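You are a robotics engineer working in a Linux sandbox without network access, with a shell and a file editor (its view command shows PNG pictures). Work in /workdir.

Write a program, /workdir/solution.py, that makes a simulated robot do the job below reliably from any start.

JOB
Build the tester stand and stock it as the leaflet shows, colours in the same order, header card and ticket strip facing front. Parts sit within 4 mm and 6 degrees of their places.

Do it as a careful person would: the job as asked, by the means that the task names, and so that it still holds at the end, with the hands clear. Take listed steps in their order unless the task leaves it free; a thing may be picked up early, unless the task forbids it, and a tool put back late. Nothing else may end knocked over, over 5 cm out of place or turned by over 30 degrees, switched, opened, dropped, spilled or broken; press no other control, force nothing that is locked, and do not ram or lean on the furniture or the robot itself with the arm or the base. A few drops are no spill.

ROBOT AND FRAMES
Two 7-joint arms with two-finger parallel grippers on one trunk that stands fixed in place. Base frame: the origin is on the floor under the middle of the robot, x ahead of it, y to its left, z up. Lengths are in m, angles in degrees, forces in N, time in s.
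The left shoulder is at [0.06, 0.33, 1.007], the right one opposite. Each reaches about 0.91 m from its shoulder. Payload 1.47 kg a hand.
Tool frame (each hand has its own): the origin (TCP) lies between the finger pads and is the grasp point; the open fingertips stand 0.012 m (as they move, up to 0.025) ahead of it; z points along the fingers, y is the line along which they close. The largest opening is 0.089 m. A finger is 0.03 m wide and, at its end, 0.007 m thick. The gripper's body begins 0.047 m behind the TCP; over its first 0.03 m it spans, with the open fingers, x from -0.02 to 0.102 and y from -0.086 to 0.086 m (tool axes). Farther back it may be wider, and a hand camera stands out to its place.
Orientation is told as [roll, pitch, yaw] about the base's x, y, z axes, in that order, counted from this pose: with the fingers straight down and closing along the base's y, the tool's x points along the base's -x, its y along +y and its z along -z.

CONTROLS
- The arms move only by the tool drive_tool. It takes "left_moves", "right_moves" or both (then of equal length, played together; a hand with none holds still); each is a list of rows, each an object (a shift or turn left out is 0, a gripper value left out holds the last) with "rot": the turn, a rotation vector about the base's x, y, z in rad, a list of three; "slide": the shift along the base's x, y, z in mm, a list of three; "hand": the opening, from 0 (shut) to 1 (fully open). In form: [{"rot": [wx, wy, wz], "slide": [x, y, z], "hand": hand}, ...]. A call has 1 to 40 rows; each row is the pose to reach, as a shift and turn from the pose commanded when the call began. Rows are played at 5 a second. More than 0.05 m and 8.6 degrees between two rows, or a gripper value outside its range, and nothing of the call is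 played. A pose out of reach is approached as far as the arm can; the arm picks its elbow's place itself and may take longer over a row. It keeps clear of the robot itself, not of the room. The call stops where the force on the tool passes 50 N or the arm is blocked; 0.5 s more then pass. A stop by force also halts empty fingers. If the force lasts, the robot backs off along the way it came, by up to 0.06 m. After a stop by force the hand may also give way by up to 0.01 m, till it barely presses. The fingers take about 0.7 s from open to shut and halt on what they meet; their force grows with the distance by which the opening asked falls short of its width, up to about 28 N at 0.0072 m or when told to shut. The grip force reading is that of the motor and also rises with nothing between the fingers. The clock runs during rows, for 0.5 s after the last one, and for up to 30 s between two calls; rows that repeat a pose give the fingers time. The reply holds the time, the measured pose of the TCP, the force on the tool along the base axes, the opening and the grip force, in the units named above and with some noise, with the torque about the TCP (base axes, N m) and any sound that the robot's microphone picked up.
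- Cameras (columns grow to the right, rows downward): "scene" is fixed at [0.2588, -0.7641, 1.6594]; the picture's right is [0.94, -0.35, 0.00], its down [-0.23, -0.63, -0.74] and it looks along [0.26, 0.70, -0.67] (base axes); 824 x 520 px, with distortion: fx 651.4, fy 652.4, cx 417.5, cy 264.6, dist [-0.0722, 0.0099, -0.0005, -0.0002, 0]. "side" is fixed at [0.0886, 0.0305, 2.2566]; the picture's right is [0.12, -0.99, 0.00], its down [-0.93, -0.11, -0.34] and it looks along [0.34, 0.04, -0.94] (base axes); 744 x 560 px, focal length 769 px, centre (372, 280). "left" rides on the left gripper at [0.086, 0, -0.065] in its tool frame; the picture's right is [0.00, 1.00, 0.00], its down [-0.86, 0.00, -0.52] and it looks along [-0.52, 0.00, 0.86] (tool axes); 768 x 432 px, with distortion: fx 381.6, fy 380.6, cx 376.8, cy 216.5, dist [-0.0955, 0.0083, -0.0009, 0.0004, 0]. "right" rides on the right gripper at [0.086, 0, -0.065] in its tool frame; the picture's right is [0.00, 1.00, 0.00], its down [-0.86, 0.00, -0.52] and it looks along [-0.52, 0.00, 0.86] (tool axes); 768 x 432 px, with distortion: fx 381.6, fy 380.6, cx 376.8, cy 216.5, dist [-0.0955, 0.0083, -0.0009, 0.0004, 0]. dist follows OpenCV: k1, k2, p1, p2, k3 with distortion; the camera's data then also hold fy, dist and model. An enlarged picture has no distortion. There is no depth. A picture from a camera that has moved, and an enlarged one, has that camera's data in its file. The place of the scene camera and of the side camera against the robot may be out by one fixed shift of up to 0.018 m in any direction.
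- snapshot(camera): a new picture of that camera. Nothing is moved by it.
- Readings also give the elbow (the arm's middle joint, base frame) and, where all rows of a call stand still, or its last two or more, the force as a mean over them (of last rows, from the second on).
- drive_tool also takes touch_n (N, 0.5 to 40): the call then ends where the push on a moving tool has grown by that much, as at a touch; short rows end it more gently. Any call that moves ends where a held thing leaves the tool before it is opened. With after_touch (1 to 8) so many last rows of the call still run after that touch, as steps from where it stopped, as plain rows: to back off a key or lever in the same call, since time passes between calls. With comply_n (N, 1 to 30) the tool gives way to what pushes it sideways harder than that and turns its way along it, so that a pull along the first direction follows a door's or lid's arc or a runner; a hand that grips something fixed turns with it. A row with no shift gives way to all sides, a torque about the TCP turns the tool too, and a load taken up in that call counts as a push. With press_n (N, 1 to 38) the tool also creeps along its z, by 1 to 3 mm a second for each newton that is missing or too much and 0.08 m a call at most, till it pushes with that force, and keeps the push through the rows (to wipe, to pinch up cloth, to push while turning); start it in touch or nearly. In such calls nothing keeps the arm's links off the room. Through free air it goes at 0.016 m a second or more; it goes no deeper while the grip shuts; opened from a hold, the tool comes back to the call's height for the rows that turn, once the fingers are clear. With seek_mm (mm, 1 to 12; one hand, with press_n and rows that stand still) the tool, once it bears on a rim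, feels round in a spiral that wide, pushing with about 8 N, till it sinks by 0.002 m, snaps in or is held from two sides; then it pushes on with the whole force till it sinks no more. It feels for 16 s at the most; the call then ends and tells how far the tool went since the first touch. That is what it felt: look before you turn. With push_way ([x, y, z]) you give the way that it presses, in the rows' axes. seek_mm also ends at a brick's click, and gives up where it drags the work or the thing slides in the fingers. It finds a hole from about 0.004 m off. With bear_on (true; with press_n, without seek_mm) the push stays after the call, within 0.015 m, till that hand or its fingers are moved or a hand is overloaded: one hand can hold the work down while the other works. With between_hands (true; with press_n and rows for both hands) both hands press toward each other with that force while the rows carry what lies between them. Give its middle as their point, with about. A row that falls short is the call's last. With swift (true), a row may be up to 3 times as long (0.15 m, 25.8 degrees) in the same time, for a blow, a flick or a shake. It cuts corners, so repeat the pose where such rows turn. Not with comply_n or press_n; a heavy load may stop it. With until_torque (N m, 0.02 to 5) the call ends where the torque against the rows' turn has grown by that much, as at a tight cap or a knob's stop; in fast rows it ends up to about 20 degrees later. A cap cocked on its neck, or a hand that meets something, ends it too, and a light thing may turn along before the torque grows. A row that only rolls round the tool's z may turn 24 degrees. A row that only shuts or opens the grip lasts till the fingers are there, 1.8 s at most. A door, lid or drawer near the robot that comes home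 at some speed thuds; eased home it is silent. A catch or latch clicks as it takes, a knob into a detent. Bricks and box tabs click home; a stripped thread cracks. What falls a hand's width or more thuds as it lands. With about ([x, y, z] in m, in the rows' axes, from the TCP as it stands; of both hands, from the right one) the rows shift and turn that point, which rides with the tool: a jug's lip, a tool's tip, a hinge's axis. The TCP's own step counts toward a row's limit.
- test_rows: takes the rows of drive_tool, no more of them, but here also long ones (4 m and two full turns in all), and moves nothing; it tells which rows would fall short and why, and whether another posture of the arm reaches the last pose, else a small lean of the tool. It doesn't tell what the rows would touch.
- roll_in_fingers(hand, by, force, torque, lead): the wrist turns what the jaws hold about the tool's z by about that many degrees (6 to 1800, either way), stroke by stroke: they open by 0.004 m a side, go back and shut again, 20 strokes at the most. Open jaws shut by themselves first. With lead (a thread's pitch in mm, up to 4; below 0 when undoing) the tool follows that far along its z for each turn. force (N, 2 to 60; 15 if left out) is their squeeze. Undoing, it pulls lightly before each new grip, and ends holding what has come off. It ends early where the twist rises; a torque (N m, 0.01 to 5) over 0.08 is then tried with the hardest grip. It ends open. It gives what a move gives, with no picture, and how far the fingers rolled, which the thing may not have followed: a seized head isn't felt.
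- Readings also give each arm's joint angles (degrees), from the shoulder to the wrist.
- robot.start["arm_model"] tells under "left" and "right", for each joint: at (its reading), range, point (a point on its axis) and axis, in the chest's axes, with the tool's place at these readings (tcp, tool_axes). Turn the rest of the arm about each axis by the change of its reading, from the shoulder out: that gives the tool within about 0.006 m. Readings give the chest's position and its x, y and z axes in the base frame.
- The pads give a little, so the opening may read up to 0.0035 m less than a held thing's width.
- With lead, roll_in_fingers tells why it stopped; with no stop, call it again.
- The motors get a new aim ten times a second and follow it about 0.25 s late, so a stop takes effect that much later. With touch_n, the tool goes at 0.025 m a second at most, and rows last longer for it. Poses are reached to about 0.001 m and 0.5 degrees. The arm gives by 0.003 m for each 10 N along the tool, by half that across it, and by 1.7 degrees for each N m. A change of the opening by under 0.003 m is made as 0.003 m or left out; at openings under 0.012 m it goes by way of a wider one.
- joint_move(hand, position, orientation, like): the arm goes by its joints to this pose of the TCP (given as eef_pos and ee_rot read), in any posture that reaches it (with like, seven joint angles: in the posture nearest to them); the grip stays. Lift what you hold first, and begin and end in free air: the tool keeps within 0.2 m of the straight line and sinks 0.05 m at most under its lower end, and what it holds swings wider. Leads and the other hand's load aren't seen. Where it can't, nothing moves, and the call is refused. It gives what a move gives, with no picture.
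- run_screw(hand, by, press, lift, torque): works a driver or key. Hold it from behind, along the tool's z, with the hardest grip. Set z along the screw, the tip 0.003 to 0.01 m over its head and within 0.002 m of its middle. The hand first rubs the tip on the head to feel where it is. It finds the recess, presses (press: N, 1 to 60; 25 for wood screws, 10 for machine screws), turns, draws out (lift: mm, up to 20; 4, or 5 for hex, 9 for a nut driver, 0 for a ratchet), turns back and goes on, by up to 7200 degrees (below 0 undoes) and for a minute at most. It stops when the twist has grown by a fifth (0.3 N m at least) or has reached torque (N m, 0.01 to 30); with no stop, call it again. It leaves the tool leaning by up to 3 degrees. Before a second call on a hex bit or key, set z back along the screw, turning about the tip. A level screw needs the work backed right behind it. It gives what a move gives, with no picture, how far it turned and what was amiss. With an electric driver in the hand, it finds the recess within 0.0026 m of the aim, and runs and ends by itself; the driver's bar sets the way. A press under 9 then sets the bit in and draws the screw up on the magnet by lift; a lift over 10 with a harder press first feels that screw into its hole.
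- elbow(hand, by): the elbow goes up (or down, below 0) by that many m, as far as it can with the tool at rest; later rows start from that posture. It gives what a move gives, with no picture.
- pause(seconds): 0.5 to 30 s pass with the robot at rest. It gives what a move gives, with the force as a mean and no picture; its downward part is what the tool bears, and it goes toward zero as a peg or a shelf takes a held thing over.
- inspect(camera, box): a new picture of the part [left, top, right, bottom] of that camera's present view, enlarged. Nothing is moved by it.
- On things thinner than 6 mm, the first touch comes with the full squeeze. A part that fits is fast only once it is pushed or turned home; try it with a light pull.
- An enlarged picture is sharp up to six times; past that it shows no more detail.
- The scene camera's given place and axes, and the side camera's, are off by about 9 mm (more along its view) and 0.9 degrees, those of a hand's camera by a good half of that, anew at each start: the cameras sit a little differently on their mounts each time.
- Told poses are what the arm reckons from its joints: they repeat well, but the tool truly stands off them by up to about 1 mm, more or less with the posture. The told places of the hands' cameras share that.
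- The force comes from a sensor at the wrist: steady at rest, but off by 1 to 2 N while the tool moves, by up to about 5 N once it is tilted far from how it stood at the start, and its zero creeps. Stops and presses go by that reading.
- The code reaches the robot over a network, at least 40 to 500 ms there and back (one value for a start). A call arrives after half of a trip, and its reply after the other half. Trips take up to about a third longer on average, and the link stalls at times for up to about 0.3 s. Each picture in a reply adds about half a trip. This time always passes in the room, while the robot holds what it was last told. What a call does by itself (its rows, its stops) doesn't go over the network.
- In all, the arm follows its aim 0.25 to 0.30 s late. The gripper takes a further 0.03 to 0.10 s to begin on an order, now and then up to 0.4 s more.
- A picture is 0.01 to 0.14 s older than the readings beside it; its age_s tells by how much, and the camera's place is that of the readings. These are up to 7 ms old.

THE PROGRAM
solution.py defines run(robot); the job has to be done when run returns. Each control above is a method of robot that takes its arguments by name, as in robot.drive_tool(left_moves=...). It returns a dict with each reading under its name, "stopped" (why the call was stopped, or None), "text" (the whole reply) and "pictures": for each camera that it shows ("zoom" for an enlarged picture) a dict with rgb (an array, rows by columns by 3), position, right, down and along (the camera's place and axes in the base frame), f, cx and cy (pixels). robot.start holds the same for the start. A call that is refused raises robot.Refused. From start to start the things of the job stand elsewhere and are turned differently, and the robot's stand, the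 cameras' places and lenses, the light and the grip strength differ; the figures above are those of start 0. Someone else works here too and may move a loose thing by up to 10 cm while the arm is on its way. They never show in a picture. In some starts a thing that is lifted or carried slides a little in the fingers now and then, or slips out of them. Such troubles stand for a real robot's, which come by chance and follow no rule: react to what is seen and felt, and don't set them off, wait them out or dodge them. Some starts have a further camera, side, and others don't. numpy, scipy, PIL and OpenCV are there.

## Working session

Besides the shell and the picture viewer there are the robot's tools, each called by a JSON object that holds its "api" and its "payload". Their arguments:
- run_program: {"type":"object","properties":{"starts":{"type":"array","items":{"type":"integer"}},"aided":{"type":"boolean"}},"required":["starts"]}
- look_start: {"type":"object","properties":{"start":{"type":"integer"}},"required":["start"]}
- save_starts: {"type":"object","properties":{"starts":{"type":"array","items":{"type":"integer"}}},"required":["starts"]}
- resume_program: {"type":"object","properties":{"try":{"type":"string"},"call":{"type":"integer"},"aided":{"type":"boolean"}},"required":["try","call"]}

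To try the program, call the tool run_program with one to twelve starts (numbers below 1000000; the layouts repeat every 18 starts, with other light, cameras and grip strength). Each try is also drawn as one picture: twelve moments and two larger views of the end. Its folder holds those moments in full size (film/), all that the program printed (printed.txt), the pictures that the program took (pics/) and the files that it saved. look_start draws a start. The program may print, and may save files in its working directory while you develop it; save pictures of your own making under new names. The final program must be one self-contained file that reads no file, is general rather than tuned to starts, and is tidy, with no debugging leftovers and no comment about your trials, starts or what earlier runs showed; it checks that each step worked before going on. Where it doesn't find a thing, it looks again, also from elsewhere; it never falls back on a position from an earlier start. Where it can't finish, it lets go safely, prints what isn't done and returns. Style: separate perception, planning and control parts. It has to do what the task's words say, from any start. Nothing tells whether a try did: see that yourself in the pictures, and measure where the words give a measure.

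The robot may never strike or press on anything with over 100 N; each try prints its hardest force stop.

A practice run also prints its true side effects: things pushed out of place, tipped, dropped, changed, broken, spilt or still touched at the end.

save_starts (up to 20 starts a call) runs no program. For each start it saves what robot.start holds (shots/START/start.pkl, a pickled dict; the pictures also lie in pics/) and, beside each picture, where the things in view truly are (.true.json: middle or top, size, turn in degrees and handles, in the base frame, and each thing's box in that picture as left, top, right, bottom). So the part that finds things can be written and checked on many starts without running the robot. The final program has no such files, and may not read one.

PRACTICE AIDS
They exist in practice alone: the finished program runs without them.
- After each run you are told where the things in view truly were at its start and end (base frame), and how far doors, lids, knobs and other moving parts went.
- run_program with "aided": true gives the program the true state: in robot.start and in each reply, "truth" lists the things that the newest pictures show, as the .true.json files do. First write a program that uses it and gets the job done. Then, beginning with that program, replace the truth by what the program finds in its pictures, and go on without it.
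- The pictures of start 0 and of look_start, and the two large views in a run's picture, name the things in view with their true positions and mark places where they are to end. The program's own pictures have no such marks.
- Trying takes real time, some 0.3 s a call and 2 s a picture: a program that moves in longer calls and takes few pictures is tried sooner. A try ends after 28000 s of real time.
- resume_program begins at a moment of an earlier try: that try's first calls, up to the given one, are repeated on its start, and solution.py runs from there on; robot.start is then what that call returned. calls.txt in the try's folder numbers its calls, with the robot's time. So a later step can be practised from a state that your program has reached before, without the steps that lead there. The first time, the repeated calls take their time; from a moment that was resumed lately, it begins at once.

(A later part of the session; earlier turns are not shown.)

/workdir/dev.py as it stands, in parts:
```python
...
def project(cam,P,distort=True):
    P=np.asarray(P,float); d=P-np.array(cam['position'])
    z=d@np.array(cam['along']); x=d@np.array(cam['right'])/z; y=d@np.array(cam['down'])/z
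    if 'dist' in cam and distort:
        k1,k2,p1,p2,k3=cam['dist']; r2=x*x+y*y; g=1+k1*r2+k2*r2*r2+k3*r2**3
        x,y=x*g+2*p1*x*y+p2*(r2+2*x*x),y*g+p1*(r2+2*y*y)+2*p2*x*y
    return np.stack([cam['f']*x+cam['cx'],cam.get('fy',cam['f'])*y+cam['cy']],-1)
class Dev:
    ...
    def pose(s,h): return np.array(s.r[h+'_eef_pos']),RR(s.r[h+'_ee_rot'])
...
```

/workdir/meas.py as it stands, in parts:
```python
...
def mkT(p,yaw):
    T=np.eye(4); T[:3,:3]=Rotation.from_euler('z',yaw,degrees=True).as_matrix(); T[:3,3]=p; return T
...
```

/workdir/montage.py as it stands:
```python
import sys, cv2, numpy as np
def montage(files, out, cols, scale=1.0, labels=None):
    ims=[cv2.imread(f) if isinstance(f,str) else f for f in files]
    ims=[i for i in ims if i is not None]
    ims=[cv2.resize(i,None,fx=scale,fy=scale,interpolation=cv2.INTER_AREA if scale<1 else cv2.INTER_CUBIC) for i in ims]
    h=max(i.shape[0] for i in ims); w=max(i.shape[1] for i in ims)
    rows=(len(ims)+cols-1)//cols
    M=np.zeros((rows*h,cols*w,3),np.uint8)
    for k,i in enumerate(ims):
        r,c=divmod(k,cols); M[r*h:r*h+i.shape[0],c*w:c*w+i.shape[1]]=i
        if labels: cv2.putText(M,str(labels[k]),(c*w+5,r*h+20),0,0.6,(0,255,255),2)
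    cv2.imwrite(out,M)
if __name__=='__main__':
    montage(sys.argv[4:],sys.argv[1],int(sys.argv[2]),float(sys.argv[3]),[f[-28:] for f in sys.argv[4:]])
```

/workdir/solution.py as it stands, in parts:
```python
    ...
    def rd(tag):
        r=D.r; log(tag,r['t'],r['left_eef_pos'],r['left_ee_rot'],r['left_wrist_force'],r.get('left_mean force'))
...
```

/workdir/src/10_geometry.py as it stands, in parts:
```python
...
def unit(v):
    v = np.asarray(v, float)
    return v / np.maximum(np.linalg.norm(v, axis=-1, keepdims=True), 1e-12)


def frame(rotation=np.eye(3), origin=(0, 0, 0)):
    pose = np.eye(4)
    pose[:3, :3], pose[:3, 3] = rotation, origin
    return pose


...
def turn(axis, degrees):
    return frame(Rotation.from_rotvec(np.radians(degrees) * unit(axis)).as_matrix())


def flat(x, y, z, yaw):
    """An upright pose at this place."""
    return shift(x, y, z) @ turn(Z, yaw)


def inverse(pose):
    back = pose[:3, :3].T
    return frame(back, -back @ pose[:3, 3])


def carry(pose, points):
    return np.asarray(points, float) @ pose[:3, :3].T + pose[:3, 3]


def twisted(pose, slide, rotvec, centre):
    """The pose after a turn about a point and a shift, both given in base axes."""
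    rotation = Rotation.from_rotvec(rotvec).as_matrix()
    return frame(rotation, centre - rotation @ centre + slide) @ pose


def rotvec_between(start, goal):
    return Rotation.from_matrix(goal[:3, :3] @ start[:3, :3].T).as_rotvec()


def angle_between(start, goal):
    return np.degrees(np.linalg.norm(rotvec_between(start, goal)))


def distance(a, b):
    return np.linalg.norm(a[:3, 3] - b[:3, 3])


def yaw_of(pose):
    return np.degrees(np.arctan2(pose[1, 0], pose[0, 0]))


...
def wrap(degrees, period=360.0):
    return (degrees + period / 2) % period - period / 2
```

View /workdir/view/m1.png

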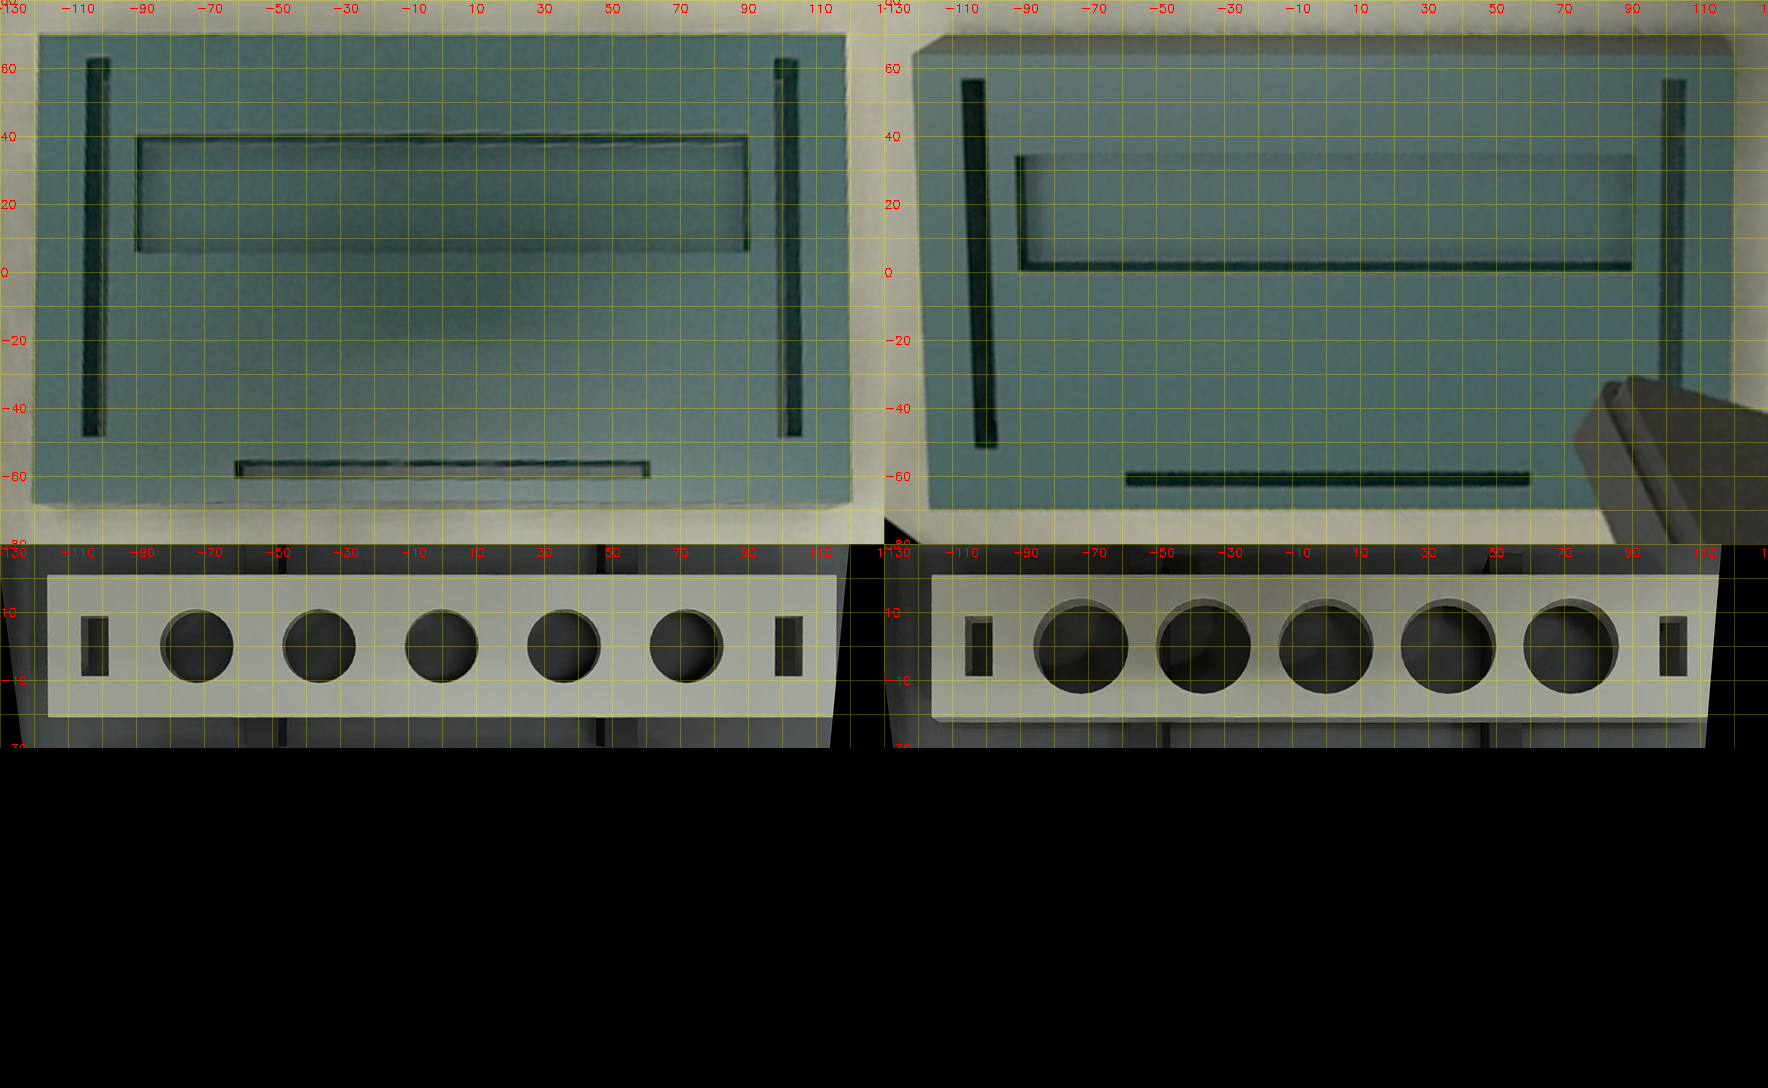

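```bash
cd /workdir; cat > src/20_shapes.py <<'E'
# ======================================================================================
# Shapes: what the parts and the gripper look like
# ======================================================================================

# A cue is a mix of log R, G, B that is higher on a part than beside it.
CUES = {
    "bright": (0.33, 0.34, 0.33), "dark": (-0.33, -0.34, -0.33), "teal": (-1.0, 0.4, 0.45),
    "wood": (1.0, -0.3, -0.7), "red": (1.0, -0.6, -0.4), "yellow": (0.5, 0.4, -0.9),
    "green": (-0.5, 1.0, -0.5), "blue": (-0.9, 0.0, 0.9), "purple": (0.3, -1.0, 0.7),
}


class Shape:
    """Convex solids (for hiding and clearance) and the edges by which a camera finds them."""

    SPACING = 2.0

    def __init__(self):
        self.solids = []
        self.corners = np.zeros((0, 3))
        self.edges = np.zeros((0, 6, 3))
        self.barrels = []

    def box(self, low, high, pose=np.eye(4)):
        normals = np.vstack([np.eye(3), -np.eye(3)]) @ pose[:3, :3].T
        self.solids.append((normals, np.r_[high, np.negative(low)] + normals @ pose[:3, 3]))
        corners = list(itertools.product(*zip(low, high)))
        self.corners = np.vstack([self.corners, carry(pose, corners)])

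    def cylinder(self, radius, low, high, cue):
        angles = np.radians(np.arange(0, 360, 30))
        around = np.stack([np.cos(angles), np.sin(angles), 0 * angles], 1)
        self.solids.append((np.vstack([around, Z, -Z]), np.r_[[radius] * 12, high, -low]))
        self.corners = np.vstack([self.corners, around * radius + low * Z, around * radius + high * Z])
        self.barrels.append((radius, low, high, cue))

    def _add(self, points, tangent, face, wall, cue, rim):
        """An edge lies between a face and a wall. A rim counts whenever its face is seen (and is
        the wall's height); other edges count only where they are part of the outline."""
        fields = np.broadcast_arrays(points, tangent, face, wall, np.array(CUES[cue]), np.full(3, rim))
        self.edges = np.concatenate([self.edges, np.stack(fields, 1)])

    def line(self, a, b, face, wall, cue, rim=0.0):
        a, b = np.array(a, float), np.array(b, float)
        length = np.linalg.norm(b - a)
        count = max(2, int(length / self.SPACING))
        inset = min(1.5, length / 3)
        steps = np.linspace(inset, length - inset, count)[:, None]
        self._add(a + steps * unit(b - a), unit(b - a), face, wall, cue, rim)

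    def loop(self, points, face, cue, rim=0.0):
        """The edges round a face, which lies to the left of them when seen from outside."""
        for a, b in zip(points, np.roll(points, -1, 0)):
            self.line(a, b, face, unit(np.cross(np.subtract(b, a), face)), cue, rim)

    def opening(self, xs, ys, z, cue, depth):
        self.loop([(xs[0], ys[0], z), (xs[0], ys[1], z), (xs[1], ys[1], z), (xs[1], ys[0], z)], Z, cue, depth)

    def circle(self, centre, radius, face, cue, rim=0.0, hole=False):
        angles = np.linspace(0, 2 * np.pi, int(2 * np.pi * radius / 1.5), endpoint=False)
        out = np.stack([np.cos(angles), np.sin(angles), 0 * angles], 1)
        self._add(centre + radius * out, np.cross(Z, out), face, -out if hole else out, cue, rim)

    def prism(self, outline, through, cue):
        """All outline edges of a polygon that is drawn out along a vector."""
        outline, through = np.array(outline, float), np.array(through, float)
        self.loop(outline + through, unit(through), cue)
        self.loop(outline[::-1], -unit(through), cue)
        walls = unit(np.cross(np.roll(outline, -1, 0) - outline, through))
        for corner, before, after in zip(outline, np.roll(walls, 1, 0), walls):
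            if np.cross(before, after) @ through > 0:
                self.line(corner, corner + through, before, after, cue)

    def block(self, length, depth, height, cue):
        x, y = length / 2, depth / 2
        self.box((-x, -y, 0), (x, y, height))
        self.prism([(-x, -y, 0), (x, -y, 0), (x, y, 0), (-x, y, 0)], height * Z, cue)

    def edges_seen_from(self, eye):
        """The edges, with the outlines of the round parts as they appear from this point."""
        found = [self.edges]
        for radius, low, high, cue in self.barrels:
            away = np.hypot(eye[0], eye[1])
            if away < radius + 4:
                continue
            heights = np.arange(low + 1.5, high - 1, self.SPACING)[:, None]
            for sign in (-1, 1):
                angle = np.arctan2(eye[1], eye[0]) + sign * np.arccos(radius / away)
                out = np.array([np.cos(angle), np.sin(angle), 0])
                lean = 0.3 * np.cross(Z, out)
                fields = (radius * out + heights * Z, Z, out + lean, out - lean, np.array(CUES[cue]), np.zeros(3))
                found.append(np.stack(np.broadcast_arrays(*fields), 1))
        return np.concatenate(found)

    def gap_to(self, points):
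        """How far these points are outside the shape (a low estimate; below 0 inside)."""
        return np.min([(points @ normals.T - limits).max(-1) for normals, limits in self.solids], 0)

    def hides(self, eye, points, margin):
        hidden = np.zeros(len(points), bool)
        for normals, limits in self.solids:
            room = limits + margin - normals @ eye
            rate = (points - eye) @ normals.T
            at = room / np.where(np.abs(rate) < 1e-9, 1e-9, rate)
            enter = np.where(rate < 0, at, 0).max(1)
            leave = np.where(rate >= 0, at, 1).min(1)
            hidden |= enter < np.minimum(leave, 1)
        return hidden


class Body:
    """A shape at a pose."""

    def __init__(self, name, shape, pose):
        self.name, self.shape, self.pose = name, shape, pose

    def at(self, pose):
        return Body(self.name, self.shape, pose)

    def corners(self):
        return carry(self.pose, self.shape.corners)

    def middle(self):
        corners = self.shape.corners
        return carry(self.pose, (corners.min(0) + corners.max(0)) / 2)


E
cat > src/30_vision.py <<'E'
# ======================================================================================
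# Perception: pictures, edges and the fitting of poses
# ======================================================================================

class View:
    """A picture with its lens and the pose of its camera (axes: right, down, along)."""

    def __init__(self, picture, correction=np.eye(4)):
        axes = np.stack([picture["right"], picture["down"], picture["along"]], 1)
        self.told = frame(Rotation.from_matrix(axes).as_matrix(), 1000 * np.asarray(picture["position"]))
        self.pose = self.told @ correction
        self.rgb = np.asarray(picture["rgb"])[..., :3].astype(np.float32)
        self.size = np.array(self.rgb.shape[1::-1])
        self.focal = np.array([picture["f"], picture.get("fy") or picture["f"]])
        self.centre = np.array([picture["cx"], picture["cy"]]) - 0.5
        self.dist = np.zeros(5) if picture.get("dist") is None else np.asarray(picture["dist"], float)
        self.blockers = []
        self.masks = {}

    @property
    def eye(self):
        return self.pose[:3, 3]

    def project(self, points):
        """Pixels of base-frame points; far outside the picture for those out of the lens's field."""
        local = (np.asarray(points, float) - self.eye) @ self.pose[:3, :3]
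        depth = np.maximum(local[..., 2], 1e-3)
        x, y = local[..., 0] / depth, local[..., 1] / depth
        k1, k2, p1, p2, k3 = self.dist
        r2 = np.minimum(x * x + y * y, 2.6)
        gain = 1 + r2 * (k1 + r2 * (k2 + r2 * k3))
        bent = np.stack([x * gain + 2 * p1 * x * y + p2 * (r2 + 2 * x * x),
                         y * gain + 2 * p2 * x * y + p1 * (r2 + 2 * y * y)], -1)
        return np.clip(bent * self.focal + self.centre, -9000, 9000)

    def rays(self, pixels):
        lens = np.array([[self.focal[0], 0, self.centre[0]], [0, self.focal[1], self.centre[1]], [0, 0, 1]])
        ideal = cv2.undistortPoints(np.asarray(pixels, float).reshape(-1, 1, 2), lens, self.dist)[:, 0]
        return np.c_[ideal, np.ones(len(ideal))] @ self.pose[:3, :3].T

    def on_level(self, pixels, z):
        """Where the sight lines of these pixels meet the level z."""
        rays = self.rays(pixels)
        return self.eye + rays * ((z - self.eye[2]) / np.minimum(rays[:, 2:], -1e-3))

    def within(self, pixels, border=0):
        return ((pixels >= border) & (pixels <= self.size - 1 - border)).all(-1)

    def unhidden(self, points, bodies, margin=1.5):
        seen = np.ones(len(points), bool)
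        for body in bodies:
            back = inverse(body.pose)
            seen &= ~body.shape.hides(carry(back, self.eye), carry(back, points), margin)
        return seen


def sample(image, pixels):
    """Bilinear values of an image at an array of pixels (rows x columns x 2)."""
    parts = [cv2.remap(image, part.astype(np.float32), None, cv2.INTER_LINEAR, borderMode=cv2.BORDER_REPLICATE)
             for part in np.array_split(pixels, len(pixels) // 30000 + 1)]
    return np.concatenate(parts)


def visible_edges(view, body, others):
    """The body's edge points that this view shows: (points, outward normals in the picture, cues)."""
    eye = carry(inverse(body.pose), view.eye)
    point, tangent, face, wall, cue, rim = body.shape.edges_seen_from(eye).transpose(1, 0, 2)
    sight = unit(eye - point)
    facing, walling = (sight * face).sum(1), (sight * wall).sum(1)
    is_rim = rim[:, 0] > 0
    keep = np.where(is_rim, facing > 0.1, facing * walling < 0)
    rotation = body.pose[:3, :3]
    world = carry(body.pose, point)
    pixels = view.project(world)
    along = unit(view.project(world + 0.1 * tangent @ rotation.T) - pixels)
    normal = along[:, ::-1] * (1, -1)
    outward = np.where(is_rim[:, None], wall, face + wall)
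    normal *= np.sign(((view.project(world + 0.1 * outward @ rotation.T) - pixels) * normal).sum(1))[:, None]
    wall_width = ((view.project(world - rim * face @ rotation.T) - pixels) * normal).sum(1)
    keep &= ~(is_rim & (walling > 0) & (wall_width > 0.6) & (wall_width < 2.5))
    keep &= view.within(pixels, 4) & (np.abs((sight * tangent).sum(1)) < 0.97)
    keep[keep] = view.unhidden(world[keep], [body], -0.7)
    keep[keep] = view.unhidden(world[keep], [b for b in others + view.blockers if b.name != body.name])
    return world[keep], normal[keep], cue[keep]


def find_edges(view, points, normals, cues, reach):
    """How many pixels along its normal each edge point is seen from where it is expected
    (NaN where no edge with the right cue lies within reach)."""
    steps = np.arange(-reach - 4, reach + 4.1, 0.5)
    lines = view.project(points)[:, None] + steps[None, :, None] * normals[:, None]
    across = normals[:, None, ::-1] * (1, -1)
    profiles = sum(sample(view.rgb, lines + side * across) for side in (-1, 0, 1)) / 3
    level = (np.log(profiles + 8) * cues[:, None]).sum(2)
    drop = -gaussian_filter1d(level, 2.2, axis=1, order=1) * 5.5
    peak = (drop >= np.roll(drop, 1, 1)) & (drop > np.roll(drop, -1, 1)) & (drop > 0.09) & (np.abs(steps) <= reach)
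    merit = np.where(peak, np.sqrt(np.abs(drop)) / (1 + (steps / reach) ** 2), 0)
    best, rows = merit.argmax(1), np.arange(len(points))
    best = np.clip(best, 6, len(steps) - 7)

    # The cue picks the edge; its exact place is the steepest change of the plain colours.
    change = unit(profiles[rows, best + 3] - profiles[rows, best - 3])
    slope = gaussian_filter1d((profiles * change[:, None]).sum(2), 1.6, axis=1, order=1)
    near = best[:, None] + np.arange(-3, 4)
    top = near[rows, slope[rows[:, None], near].argmax(1)]
    before, here, after = (slope[rows, top + k] for k in (-1, 0, 1))
    fraction = np.clip(0.5 * (before - after) / np.minimum(before - 2 * here + after, -1e-6), -1, 1)
    return np.where(merit.max(1) > 0, steps[top] + 0.5 * fraction, np.nan)


class Freedom:
    """Bodies or views that a fit may move together, and by about how much (mm and degrees,
    along and about the axes of the anchor; without one, of each thing's own pose)."""

    def __init__(self, things, slide=(0, 0, 0), rotate=(0, 0, 0), anchor=None):
        self.things, self.anchor = list(things), anchor
        self.spread = np.r_[np.broadcast_to(slide, 3), np.radians(np.broadcast_to(rotate, 3))]
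        self.moved = np.zeros(6)

    def axes_of(self, thing):
        return thing.pose if self.anchor is None else self.anchor

    def columns(self, thing, points, gradient):
        axes = self.axes_of(thing)
        lever = np.cross(points - axes[:3, 3], gradient)
        return np.c_[gradient @ axes[:3, :3], lever @ axes[:3, :3]] * self.spread

    def move(self, step):
        self.moved += step
        step = step * self.spread
        local = frame(Rotation.from_rotvec(step[3:]).as_matrix(), step[:3])
        for thing in self.things:
            axes = self.axes_of(thing)
            thing.pose = axes @ local @ inverse(axes) @ thing.pose


def fit(views, bodies, freedoms, others=(), reaches=(8, 5, 3, 2)):
    """Move the free things till the bodies' edges lie on those in the pictures.
    Returns for each body's name the share of its visible edge points that match, and their number."""
    everything = list(bodies) + list(others)
    count = 6 * len(freedoms)
    for reach in reaches:
        matches = []
        for view, body in itertools.product(views, bodies):
            points, normals, cues = visible_edges(view, body, everything)
            if len(points):
                offsets = find_edges(view, points, normals, cues, reach)
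                place = (view.project(points) * normals).sum(1) + offsets
                matches.append((view, body, carry(inverse(body.pose), points), normals, place))
        for scale in np.array([0.6, 0.3, 0.2, 0.2]) * reach:
            matrix, pull = np.eye(count), -np.concatenate([f.moved for f in freedoms])
            for view, body, local, normals, place in matches:
                points = carry(body.pose, local)
                here = (view.project(points) * normals).sum(1)
                gradient = np.stack([(view.project(points + 0.01 * a) * normals).sum(1) - here for a in (X, Y, Z)], 1)
                rows = np.zeros((len(points), count))
                for k, freedom in enumerate(freedoms):
                    for thing, sign in ((body, 100), (view, -100)):
                        if thing in freedom.things:
                            rows[:, 6 * k:6 * k + 6] += freedom.columns(thing, points, sign * gradient)
                error = np.nan_to_num(place - here, nan=1e3)
                weight = 1 / (1 + (error / scale) ** 2) ** 2
                matrix += rows.T @ (rows * weight[:, None])
                pull += rows.T @ (weight * error)
            for freedom, step in zip(freedoms, np.linalg.solve(matrix, pull).reshape(-1, 6)):
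                freedom.move(step)
    agreeing = {body.name: [] for body in bodies}
    for view, body, local, normals, place in matches:
        error = place - (view.project(carry(body.pose, local)) * normals).sum(1)
        agreeing[body.name].extend(np.abs(error) < 1.0)
    return {name: (np.mean(hits) if hits else 0.0, len(hits)) for name, hits in agreeing.items()}


E
cat > src/25_parts.py <<'E'
def plinth_shape():
    shape = Shape()
    shape.block(240, 140, 18, "teal")
    for x in (-102, 102):
        shape.opening((x - 3.5, x + 3.5), (-50.5, 62.5), 18, "bright", 12)
    shape.opening((-60.7, 60.7), (-62.5, -57.5), 18, "bright", 12)
    shape.opening((-90.7, 90.7), (4.3, 39.7), 18, "bright", 4)
    return shape


def gripper_shape(opening):
    shape = Shape()
    tip = fingertip_reach(opening)
    half = opening / 2
    for sign in (-1, 1):
        side = turn(Z, 90 - 90 * sign)
        shape.box((-15.5, half, tip - 8), (15.5, half + 7, tip), side)
        shape.box((-15.5, half, tip - 41), (15.5, half + 13, tip - 8), side)
        shape.box((-14, min(half + 2, 30), -50), (14, half + 19, tip - 41), side)
        shape.box((-8, half + 10, -90), (8, np.interp(opening, (0, 22, 44, 89), (53, 64, 73, 87)), tip - 54), side)
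    shape.box((-26, -54, -160), (26, 54, -47))
    return shape


def fingertip_reach(opening):
    return np.interp(opening, (0, 22, 44, 66, 89), (24.5, 25, 23.3, 19.3, 12))


E
cat > lib.py <<'E'
"""offline: exec the source parts"""
import glob,pickle,sys,os
for _f in sorted(glob.glob('/workdir/src/*.py')):
    exec(compile(open(_f).read(),_f,'exec'))
np.set_printoptions(precision=2,suppress=True,linewidth=160)
def overlay(view,bodies,others=(),s=2,reach=3,gain=1.3,box=None):
    im=(255*(view.rgb[...,::-1]/255)**(1/gain)).astype(np.uint8)
    im=cv2.resize(im,None,fx=s,fy=s,interpolation=cv2.INTER_CUBIC)
    for b in bodies:
        P,n,c=visible_edges(view,b,list(bodies)+list(others))
        if not len(P): continue
        off=find_edges(view,P,n,c,reach); uv=(view.project(P)+.5)*s-.5
        for q,o in zip(uv,off):
            col=(255,0,255) if np.isnan(o) else (0,255,0) if abs(o)<.5 else (0,255,255) if abs(o)<1 else (0,0,255)
            cv2.circle(im,(int(q[0]*16),int(q[1]*16)),14,col,-1,cv2.LINE_AA,4)
    if box: im=im[int(box[1]*s):int(box[3]*s),int(box[0]*s):int(box[2]*s)]
    return im
from montage import montage
E
cat > t1.py <<'E'
from lib import *
R0=np.diag([-1.,1,-1])
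def tool(c): return frame(Rotation.from_euler('xyz',c['rot'],degrees=True).as_matrix()@R0,1000*np.array(c['tcp']))
pics=[pickle.load(open(f'runs/004_start13/p_{n}.pkl','rb')) for n in ['pl0','pl1','pl2','pl3','pl4']]
for mode in ('cam','tool'):
    views=[View(p) for p in pics]
    if mode=='tool':
        Xn=inverse(tool(pics[0]))@views[0].told
        for v,p in zip(views,pics): v.pose=v.told=tool(p)@Xn
    for v,p in zip(views,pics): v.blockers=[Body('hand',gripper_shape(89),tool(p))]
    pl=Body('plinth',plinth_shape(),flat(608,168,740,-93))
    F=[Freedom([pl],(10,10,10),(0,0,3)),Freedom(views,6,1)]
    print(mode,fit(views,[pl],F,reaches=(24,16,10,6,4,3,2)))
    J=[Freedom([v],.4,.08) for v in views]
    print(fit(views,[pl],F+J,reaches=(3,2,2)))
    print(pl.pose[:3,3],yaw_of(pl.pose),F[1].moved*[6,6,6,1,1,1])
    for j in J: print('   ',j.moved*[.4,.4,.4,.08,.08,.08])
# per edge residual in mm
res={}
for v in views:
    P,n,c=visible_edges(v,pl,[]); off=find_edges(v,P,n,c,3); Lp=carry(inverse(pl.pose),P)
    for p,P1,nn,o in zip(Lp,P,n,off):
        e=pl.shape.edges[np.abs(pl.shape.edges[:,0]-p).sum(1).argmin()]
        ax=1 if abs(e[1][0])>.9 else 0
        g=((v.project(P1+pl.pose[:3,ax])-v.project(P1))*nn).sum()
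        if abs(e[1][2])<.5: res.setdefault(('xy'[ax],round(p[ax],1),round(p[2])),{}).setdefault(id(v),[]).append(o/g)
for k in sorted(res): print(k,[ (round(float(np.nanmedian(x)),2),int(np.isfinite(x).sum())) for x in res[k].values() if np.isfinite(x).any()])
montage([overlay(v,[pl],s=1.2) for v in views[:4]],'view/m1.png',2)
E
python3 t1.py
```

```text
cam {'plinth': (np.float64(0.846564613741545), 2809)}
{'plinth': (0.0, 0)}
[nan nan nan] nan [nan nan nan nan nan nan]
    [nan nan nan nan nan nan]
    [nan nan nan nan nan nan]
    [nan nan nan nan nan nan]
    [nan nan nan nan nan nan]
    [nan nan nan nan nan nan]
tool {'plinth': (np.float64(0.9032372821060121), 2811)}
{'plinth': (np.float64(0.0), 774)}
[   nan    nan 740.07] -135.0 [0. 0. 0. 0. 0. 0.]
    [0. 0. 0. 0. 0. 0.]
    [0. 0. 0. 0. 0. 0.]
    [0. 0. 0. 0. 0. 0.]
    [0. 0. 0. 0. 0. 0.]
    [0. 0. 0. 0. 0. 0.]/workdir/src/30_vision.py:134: RuntimeWarning: overflow encountered in matmul
  thing.pose = axes @ local @ inverse(axes) @ thing.pose
/workdir/src/30_vision.py:134: RuntimeWarning: invalid value encountered in matmul
  thing.pose = axes @ local @ inverse(axes) @ thing.pose
/workdir/src/10_geometry.py:34: RuntimeWarning: invalid value encountered in matmul
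  return frame(back, -back @ pose[:3, 3])
/workdir/src/10_geometry.py:38: RuntimeWarning: invalid value encountered in matmul
  return np.asarray(points, float) @ pose[:3, :3].T + pose[:3, 3]
/workdir/src/30_vision.py:75: RuntimeWarning: invalid value encountered in matmul
  along = unit(view.project(world + 0.1 * tangent @ rotation.T) - pixels)
/workdir/src/30_vision.py:78: RuntimeWarning: invalid value encountered in matmul
  normal *= np.sign(((view.project(world + 0.1 * outward @ rotation.T) - pixels) * normal).sum(1))[:, None]
/workdir/src/30_vision.py:79: RuntimeWarning: invalid value encountered in matmul
  wall_width = ((view.project(world - rim * face @ rotation.T) - pixels) * normal).sum(1)
Traceback (most recent call last):
  File "/workdir/t1.py", line 21, in <module>
    P,n,c=visible_edges(v,pl,[]); off=find_edges(v,P,n,c,3); Lp=carry(inverse(pl.pose),P)
                                      ~~~~~~~~~~^^^^^^^^^^^
  File "/workdir/src/30_vision.py", line 93, in find_edges
    profiles = sum(sample(view.rgb, lines + side * across) for side in (-1, 0, 1)) / 3
               ~~~^^^^^^^^^^^^^^^^^^^^^^^^^^^^^^^^^^^^^^^^^^^^^^^^^^^^^^^^^^^^^^^^
  File "/workdir/src/30_vision.py", line 93, in <genexpr>
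    profiles = sum(sample(view.rgb, lines + side * across) for side in (-1, 0, 1)) / 3
                   ~~~~~~^^^^^^^^^^^^^^^^^^^^^^^^^^^^^^^^^
  File "/workdir/src/30_vision.py", line 59, in sample
    parts = [cv2.remap(image, part.astype(np.float32), None, cv2.INTER_LINEAR, borderMode=cv2.BORDER_REPLICATE)
             ~~~~~~~~~^^^^^^^^^^^^^^^^^^^^^^^^^^^^^^^^^^^^^^^^^^^^^^^^^^^^^^^^^^^^^^^^^^^^^^^^^^^^^^^^^^^^^^^^^
cv2.error: OpenCV(4.12.0) /io/opencv/modules/imgproc/src/imgwarp.cpp:1703: error: (-215:Assertion failed) !_map1.empty() in function 'remap'
```

View /workdir/view/m1.png

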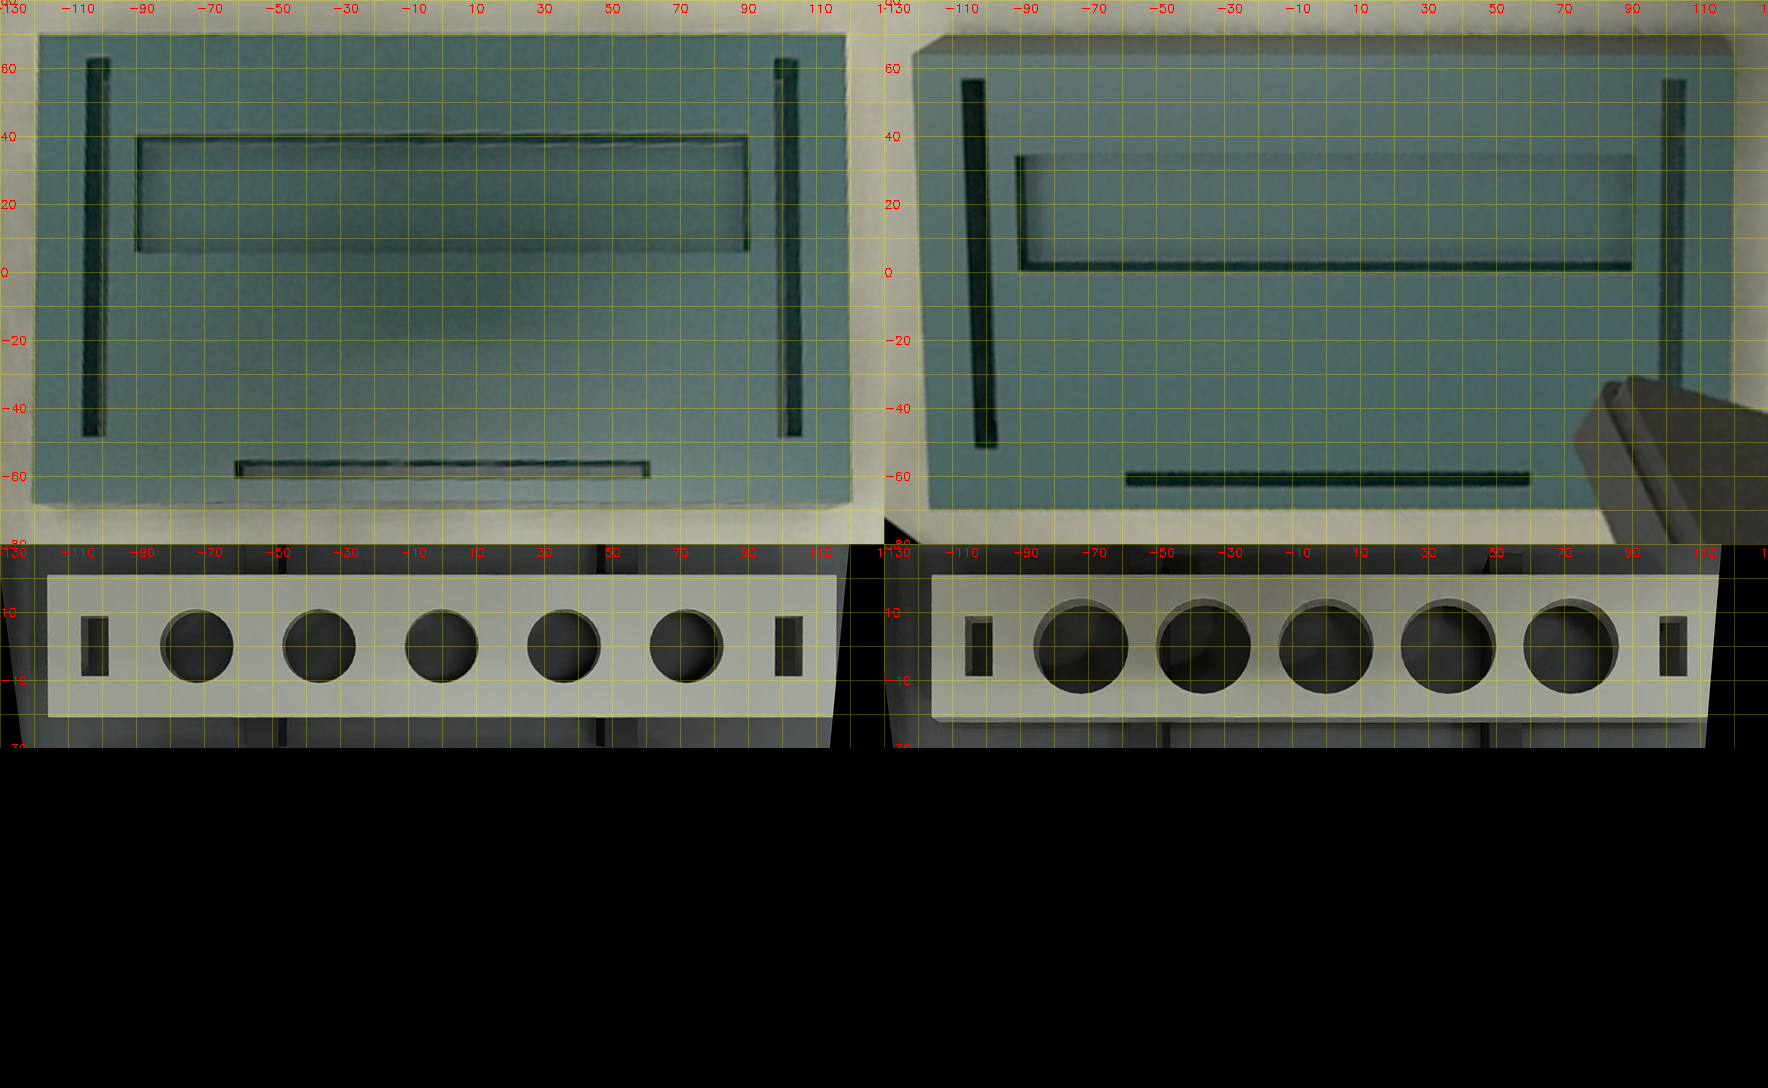

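```bash
cd /workdir; python3 - <<'E'
import re
s=open('src/30_vision.py').read()
s=s.replace('''        local = frame(Rotation.from_rotvec(step[3:]).as_matrix(), step[:3])
        for thing in self.things:
            axes = self.axes_of(thing)
            thing.pose = axes @ local @ inverse(axes) @ thing.pose
''','''        for thing in self.things:
            axes = self.axes_of(thing)
            thing.pose = twisted(thing.pose, axes[:3, :3] @ step[:3], axes[:3, :3] @ step[3:], axes[:3, 3])
''')
s=s.replace("(np.mean(hits) if hits else 0.0, len(hits))","(float(np.mean(hits)) if hits else 0.0, len(hits))")
open('src/30_vision.py','w').write(s)
E
sed -i "s/res.setdefault(('xy'\[ax\],round(p\[ax\],1),round(p\[2\]))/res.setdefault(('xy'[ax],round(float(p[ax]),1),round(p[2]))/" t1.py; time python3 t1.py
```

```text
cam {'plinth': (0.9255962976148095, 2809)}
{'plinth': (0.9315751960085531, 2806)}
[607.43 169.22 740.19] -93.26023571109022 [ 2.13 -3.76  3.4  -0.63  0.04  0.33]
    [-0.13 -0.06  0.08  0.03 -0.03 -0.01]
    [-0.02  0.09 -0.07  0.01 -0.01  0.01]
    [-0.01 -0.18 -0.05  0.    0.   -0.01]
    [ 0.12 -0.1  -0.04 -0.01  0.02  0.01]
    [ 0.04  0.24  0.1  -0.03  0.01 -0.  ]
tool {'plinth': (0.9224475275702597, 2811)}
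{'plinth': (0.931599572497328, 2807)}
[606.86 169.28 740.69] -93.2787679268669 [ 1.85 -3.68  2.65 -0.56  0.08  0.34]
    [-0.05 -0.1   0.18  0.03 -0.02  0.  ]
    [-0.15  0.14 -0.   -0.01 -0.03  0.01]
    [ 0.1  -0.2   0.05  0.02  0.03 -0.01]
    [ 0.03  0.08 -0.33 -0.03  0.02 -0.  ]
    [ 0.07  0.07  0.12 -0.01  0.01  0.01]
('x', -120.0, 18) [(0.04, 70), (0.05, 70), (0.05, 43), (-0.05, 10)]
('x', -105.5, 18) [(-0.16, 56), (-0.09, 56), (-0.09, 33)]
('x', -98.5, 18) [(0.03, 56), (0.06, 56), (-1.2, 33)]
('x', -90.7, 18) [(-0.02, 17), (-0.01, 5)]
('x', -60.7, 18) [(-0.08, 2), (-0.08, 2), (-0.18, 2), (0.01, 2)]
('x', 60.7, 18) [(0.34, 2), (0.23, 2), (0.13, 2), (0.39, 2)]
('x', 90.7, 18) [(0.06, 10), (0.05, 17)]
('x', 98.5, 18) [(-0.05, 56), (-0.09, 38), (0.03, 56), (-0.02, 4)]
('x', 105.5, 18) [(0.22, 56), (0.19, 38), (0.09, 56), (0.22, 5)]
('x', 120.0, 18) [(-0.04, 70), (-0.0, 49), (-0.11, 70), (-0.01, 15)]
('y', -70.0, 0) [(0.72, 103)]
('y', -70.0, 18) [(0.0, 88), (0.15, 120), (0.08, 74), (-0.01, 120)]
('y', -62.5, 18) [(-0.57, 60), (-0.37, 57), (-0.21, 60), (-0.22, 44), (-0.42, 60)]
('y', -57.5, 18) [(0.29, 60), (0.14, 57), (-0.05, 60), (0.12, 44), (0.03, 60)]
('y', -50.5, 18) [(0.03, 6), (-0.22, 6), (-0.13, 3), (-0.4, 3)]
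('y', 4.3, 18) [(-0.19, 90), (-0.35, 69), (-0.01, 90), (-0.3, 60)]
('y', 39.7, 18) [(0.08, 26)]
('y', 62.5, 18) [(0.19, 6), (0.31, 3), (-0.06, 3)]
('y', 70.0, 18) [(0.03, 120), (0.04, 82), (-0.02, 77)]
real	0m1.117s
user	0m1.526s
sys	0m0.112s
```

```bash
cd /workdir; python3 - <<'E'
import sys; sys.path.insert(0,'/workdir')
from meas import *
from montage import montage
L=lambda f:pickle.load(open('/workdir/runs/'+f+'.pkl','rb'))
ims=[]
c=L('003_start0/p_sideA')
# part frame: u along depth (front=-), v up, origin bottom centre of the near face
def T_(p,yaw):
    T=mkT(p,yaw); T[:3,:3]=T[:3,:3]@np.array([[1,0,0],[0,0,-1],[0,1,0]]); return T
T=T_([.741,.507,.744],-91)
def bp(uv,T):
    d=np.array(c['along'])+(uv[0]-c['cx'])/c['f']*np.array(c['right'])+(uv[1]-c['cy'])/c['f']*np.array(c['down'])
    n=T[:3,2]; t=(T[:3,3]-c['position'])@n/(d@n); return (T[:3,:3].T@(c['position']+t*d-T[:3,3]))[:2]*1000
for uv in [(164,62),(165,405),(550,143),(543,60),(387,145),(392,263),(223,264),(225,405),(174,411),(182,336),(199,336),(279,300),(338,300),(310,306),(440,183),(498,183),(470,189)]:
    print(uv,bp(np.array(uv)+.5,T).round(1))
E
```

```text
(164, 62) [59.9 12.5]
(165, 405) [ 60.4 112. ]
(550, 143) [-54.8  37.5]
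(543, 60) [-55.7  11.4]
(387, 145) [-6.  38.3]
(392, 263) [-5.  73.1]
(223, 264) [43.5 73.4]
(225, 405) [ 44. 112.]
(174, 411) [ 58.  113.6]
(182, 336) [55.5 93.5]
(199, 336) [50.8 93.5]
(279, 300) [27.9 83.6]
(338, 300) [11.1 83.6]
(310, 306) [19.2 85.2]
(440, 183) [-20.9  49.7]
(498, 183) [-38.   49.7]
(470, 189) [-29.5  51.5]
```

```bash
cd /workdir; cat > src/50_control.py <<'E'
# ======================================================================================
# Control: the arms, the grippers and their cameras
# ======================================================================================

class Trouble(Exception):
    """A step did not work."""


class Arm:
    """One arm: its readings, the pose last commanded (aim) and its camera."""

    def __init__(self, rig, side):
        self.rig, self.side = rig, side
        self.shoulder = np.array([60.0, 330.0 if side == "left" else -330.0, 1007.0])
        self.aim = self.pose
        self.mount = np.eye(4)
        self.synced = 1

    def reading(self, name):
        return self.rig.readings[f"{self.side}_{name}"]

    @property
    def pose(self):
        rotation = Rotation.from_euler("xyz", self.reading("ee_rot"), degrees=True).as_matrix()
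        return frame(rotation @ FINGERS_DOWN, 1000 * np.array(self.reading("eef_pos")))

    @property
    def opening(self):
        return 1000 * self.reading("width")

    @property
    def force(self):
        return np.array(self.reading("wrist_force"), float)

    def body(self):
        return Body(self.side + " hand", gripper_shape(self.opening), self.pose)

    def winding(self):
        """How far the wrist is wound, with the sign that its last joint shows near the stop."""
        wound = winding(self.shoulder, self.aim)
        joint = self.reading("joint angles")[6] * (1 if self.side == "left" else -1)
        return joint + wrap(wound - joint)

    def row(self, pose, opening=None):
        row = {"slide": (pose[:3, 3] - self.aim[:3, 3]).tolist(), "rot": rotvec_between(self.aim, pose).tolist()}
        if opening is not None:
            row["hand"] = float(np.clip(opening / FULL_OPENING, 0, 1))
        return row

    def play(self, poses, opening=None, **options):
        """Run through these poses, one a row. Returns why it stopped early, or None."""
        poses = list(poses)
        while poses:
            count = 1
            while count < min(len(poses), 40) and angle_between(self.aim, poses[count]) < 170:
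                count += 1
            batch, poses = poses[:count], poses[count:]
            reply = self.rig.call("drive_tool", **{self.side + "_moves": [self.row(p, opening) for p in batch]}, **options)
            if reply["stopped"] or distance(self.pose, batch[-1]) > 4 or angle_between(self.pose, batch[-1]) > 3:
                self.aim, self.synced = self.pose, 1
                return reply["stopped"] or "fell short"
            self.aim = batch[-1]
        return None

    def move(self, *goals, opening=None, step=40.0, settle=1):
        """Go through free air, in straight lines, to each of the goals."""
        poses, start, wound = [], self.aim, self.winding()
        for goal in goals:
            leg, wound = path(self.shoulder, start, goal, wound, step)
            poses, start = poses + leg, goal
        stopped = self.play(poses + [start] * settle, opening)
        if stopped:
            raise Trouble(f"the {self.side} arm was stopped: {stopped}")

    def grip(self, opening):
        self.rig.call("drive_tool", **{self.side + "_moves": [self.row(self.aim, opening)]})

    def look(self, box=None):
        """A picture of the hand's camera, or an enlarged part of its view."""
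        if box is None:
            picture = self.rig.call("snapshot", camera=self.side)["pictures"][self.side]
        else:
            picture = self.rig.call("inspect", camera=self.side, box=[int(edge) for edge in box])["pictures"]["zoom"]
        view = View(picture, self.mount)
        view.blockers = [arm.body() for arm in self.rig.arms]
        return view


class Rig:
    """The robot with its latest readings."""

    def __init__(self, robot):
        self.robot, self.readings = robot, robot.start
        self.arms = self.left, self.right = Arm(self, "left"), Arm(self, "right")

    def call(self, control, **arguments):
        try:
            reply = getattr(self.robot, control)(**arguments)
        except self.robot.Refused as refusal:
            raise Trouble(f"{control} was refused: {refusal}") from refusal
        if "left_eef_pos" in reply:
            self.readings = reply
        return reply


E
cat > src/40_planning.py <<'E'
# ======================================================================================
# Planning: reach, paths and grasps
# ======================================================================================

FINGERS_DOWN = np.diag([-1.0, 1.0, -1.0])
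FULL_OPENING = 88.8


def tool_pose(place, yaw, pitch=0.0, roll=0.0):
    """Fingers down, turned by yaw; pitch swings the fingertips away from the camera's side."""
    return flat(*place, yaw) @ turn(Y, -pitch) @ turn(X, roll) @ frame(FINGERS_DOWN)


def swing_and_yaw(pose):
    """The tool's orientation as a yaw followed by a tilt (a rotation vector)."""
    up = -pose[:3, 2]
    swing = unit(np.cross(Z, up)) * np.arccos(np.clip(up[2], -1, 1))
    return swing, yaw_of(Rotation.from_rotvec(-swing).as_matrix() @ pose[:3, :3] @ FINGERS_DOWN)


def bearing(shoulder, place):
    return np.degrees(np.arctan2(place[1] - shoulder[1], place[0] - shoulder[0]))


def winding(shoulder, pose):
    """About the angle of the arm's last joint at this pose."""
    return wrap(swing_and_yaw(pose)[1] - bearing(shoulder, pose[:3, 3] - 247 * pose[:3, 2]) - 180)


def stretch(shoulder, pose):
    """Distance from the shoulder to the wrist's centre at this pose; the arm is straight at 649."""
    to_flange = pose[:3, 3] - 247 * pose[:3, 2] - shoulder
    along = to_flange @ pose[:3, 2]
    return np.hypot(along, np.linalg.norm(to_flange - along * pose[:3, 2]) - 76)


def path(shoulder, start, goal, wound, step):
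    """Poses a row apart from start to goal, turning the way that keeps the wrist off its stop.
    Also returns how far the wrist is then wound."""
    (swing, yaw), (goal_swing, goal_yaw) = swing_and_yaw(start), swing_and_yaw(goal)
    goal_wound = winding(shoulder, goal)
    if abs(wound + wrap(goal_wound - wound)) < 190:
        goal_wound = wound + wrap(goal_wound - wound)
    sweep = bearing(shoulder, goal[:3, 3]) - bearing(shoulder, start[:3, 3]) + goal_wound - wound
    sweep += wrap(goal_yaw - yaw - sweep)
    turning = abs(sweep) + np.degrees(np.linalg.norm(goal_swing - swing))
    count = int(max(1, np.ceil(distance(start, goal) / step), np.ceil(turning / 8.0)))
    poses = []
    for share in np.arange(1, count + 1) / count:
        tilt = Rotation.from_rotvec(swing + share * (goal_swing - swing)).as_matrix()
        rotation = tilt @ turn(Z, yaw + share * sweep)[:3, :3] @ FINGERS_DOWN
        poses.append(frame(rotation, start[:3, 3] + share * (goal[:3, 3] - start[:3, 3])))
    return poses, goal_wound


E
cat > devhook.py <<'E'
# appended to development builds only
import pickle as _pk, os as _os, time as _tm
_LOG=open('log.txt','w')
def log(*a): print(*a,file=_LOG,flush=True)
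np.set_printoptions(precision=2,suppress=True,linewidth=170)
def keep(name,obj): _pk.dump(obj,open(name+'.pkl','wb'))
_call=Rig.call; _count=[0]
def _logged(self,control,**kw):
    r=_call(self,control,**kw); _count[0]+=1
    if r.get('pictures'):
        keep(f'c{_count[0]:04d}',dict(pictures=r['pictures'],readings={k:v for k,v in self.readings.items() if k not in('pictures','text','arm_model')},mount={a.side:a.mount for a in self.arms},aim={a.side:a.aim for a in self.arms}))
    return r
Rig.call=_logged
E
cat > build.sh <<'E'
#!/bin/bash
# build.sh            -> final solution.py ; build.sh exp.py -> development build with that file appended
cd /workdir
if [ -z "$1" ]; then cat src/*.py > solution.py; else cat src/*.py devhook.py "$@" > solution.py; fi
python3 -c "import ast;ast.parse(open('solution.py').read())" && wc -l solution.py
E
chmod +x build.sh
cat >> lib.py <<'E'
def load(run,n):
    d=pickle.load(open(glob.glob(f'/workdir/runs/{run:03d}_*/c{n:04d}.pkl')[0],'rb')); return d
def toolof(rd,side): return frame(Rotation.from_euler('xyz',rd[side+'_ee_rot'],degrees=True).as_matrix()@FINGERS_DOWN,1000*np.array(rd[side+'_eef_pos']))
def loadview(run,n,side=None,mount=None):
    d=load(run,n); name,pic=next(iter(d['pictures'].items())); rd=d['readings']
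    if side is None: side=min(('left','right'),key=lambda s:np.linalg.norm(np.array(rd[s+'_eef_pos'])-pic['position']))
    v=View(pic,(d['mount'][side] if mount is None else mount) if name in('left','right','zoom') else np.eye(4)); v.side=side; v.data=d; v.tool=toolof(rd,side)
    v.blockers=[Body(s+' hand',gripper_shape(1000*rd[s+'_width']),toolof(rd,s)) for s in('left','right')]
    return v
def calls(run): return sorted(int(f[-8:-4]) for f in glob.glob(f'/workdir/runs/{run:03d}_*/c[0-9]*.pkl'))
def bgr(v): return v.rgb[...,::-1].astype(np.uint8).copy()
E
cat > exp.py <<'E'
def run(robot):
    rig=Rig(robot); L,R=rig.arms
    def zoom(arm,v,c,h):
        P=np.array(list(itertools.product(*[(a-b,a+b) for a,b in zip(c,h)]))); uv=v.project(P)
        arm.look([*np.maximum(uv.min(0)-8,0),*np.minimum(uv.max(0)+8,v.size)]); log('zoom',_count[0],c)
    def look(arm,p,*a):
        arm.move(tool_pose(p,*a),settle=2); v=arm.look(); log('look',_count[0],arm.side,p,a,arm.reading('joint angles')); return v
    R.move(tool_pose((400,-400,1020),-90))
    for p,a in [((620,170,950),(0,-5)),((600,130,950),(90,0)),((560,170,950),(180,-10)),((600,210,950),(270,0)),((570,170,900),(180,0))]: look(L,p,*a)
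    look(L,(560,170,900),150,0)
    for k in range(14):
        d=np.array([.3,.2,-.3]) if k<8 else np.array([0,0,-3.])
        L.play([twisted(L.aim,d,np.radians([0,0,.07 if k<8 else 0]),L.aim[:3,3])]*2); L.look()
    log('steps done',_count[0])
    look(L,(600,300,950),0,0)
    v=look(L,(690,452,900),0,25); zoom(L,v,(732,518,800),(3,58,58)); zoom(L,v,(732,386,800),(3,58,58))
    v=look(L,(640,452,900),0,35); zoom(L,v,(732,518,800),(3,58,58))
    look(L,(640,452,960),0,0)
    v=look(L,(740,560,940),270,10,-10); zoom(L,v,(755,540,760),(30,30,20))
    look(L,(640,452,960),270,0)
    L.move(tool_pose((400,400,1020),90))
    for p,a in [((560,100,950),(-10,0)),((600,80,950),(-270,0)),((540,140,950),(-180,0)),((560,160,950),(-90,0))]: look(R,p,*a)
    v=look(R,(560,-130,900),-10,20); zoom(R,v,(576,-125,760),(3,62,17)); zoom(R,v,(650,-55,790),(20,40,45))
    v=look(R,(600,-250,880),-10,30); zoom(R,v,(625,-284,774),(12,12,36)); zoom(R,v,(696,-221,789),(14,14,45))
    v=look(R,(620,-170,950),-10,0)
E
./build.sh exp.py
```

```text
600 solution.py
```

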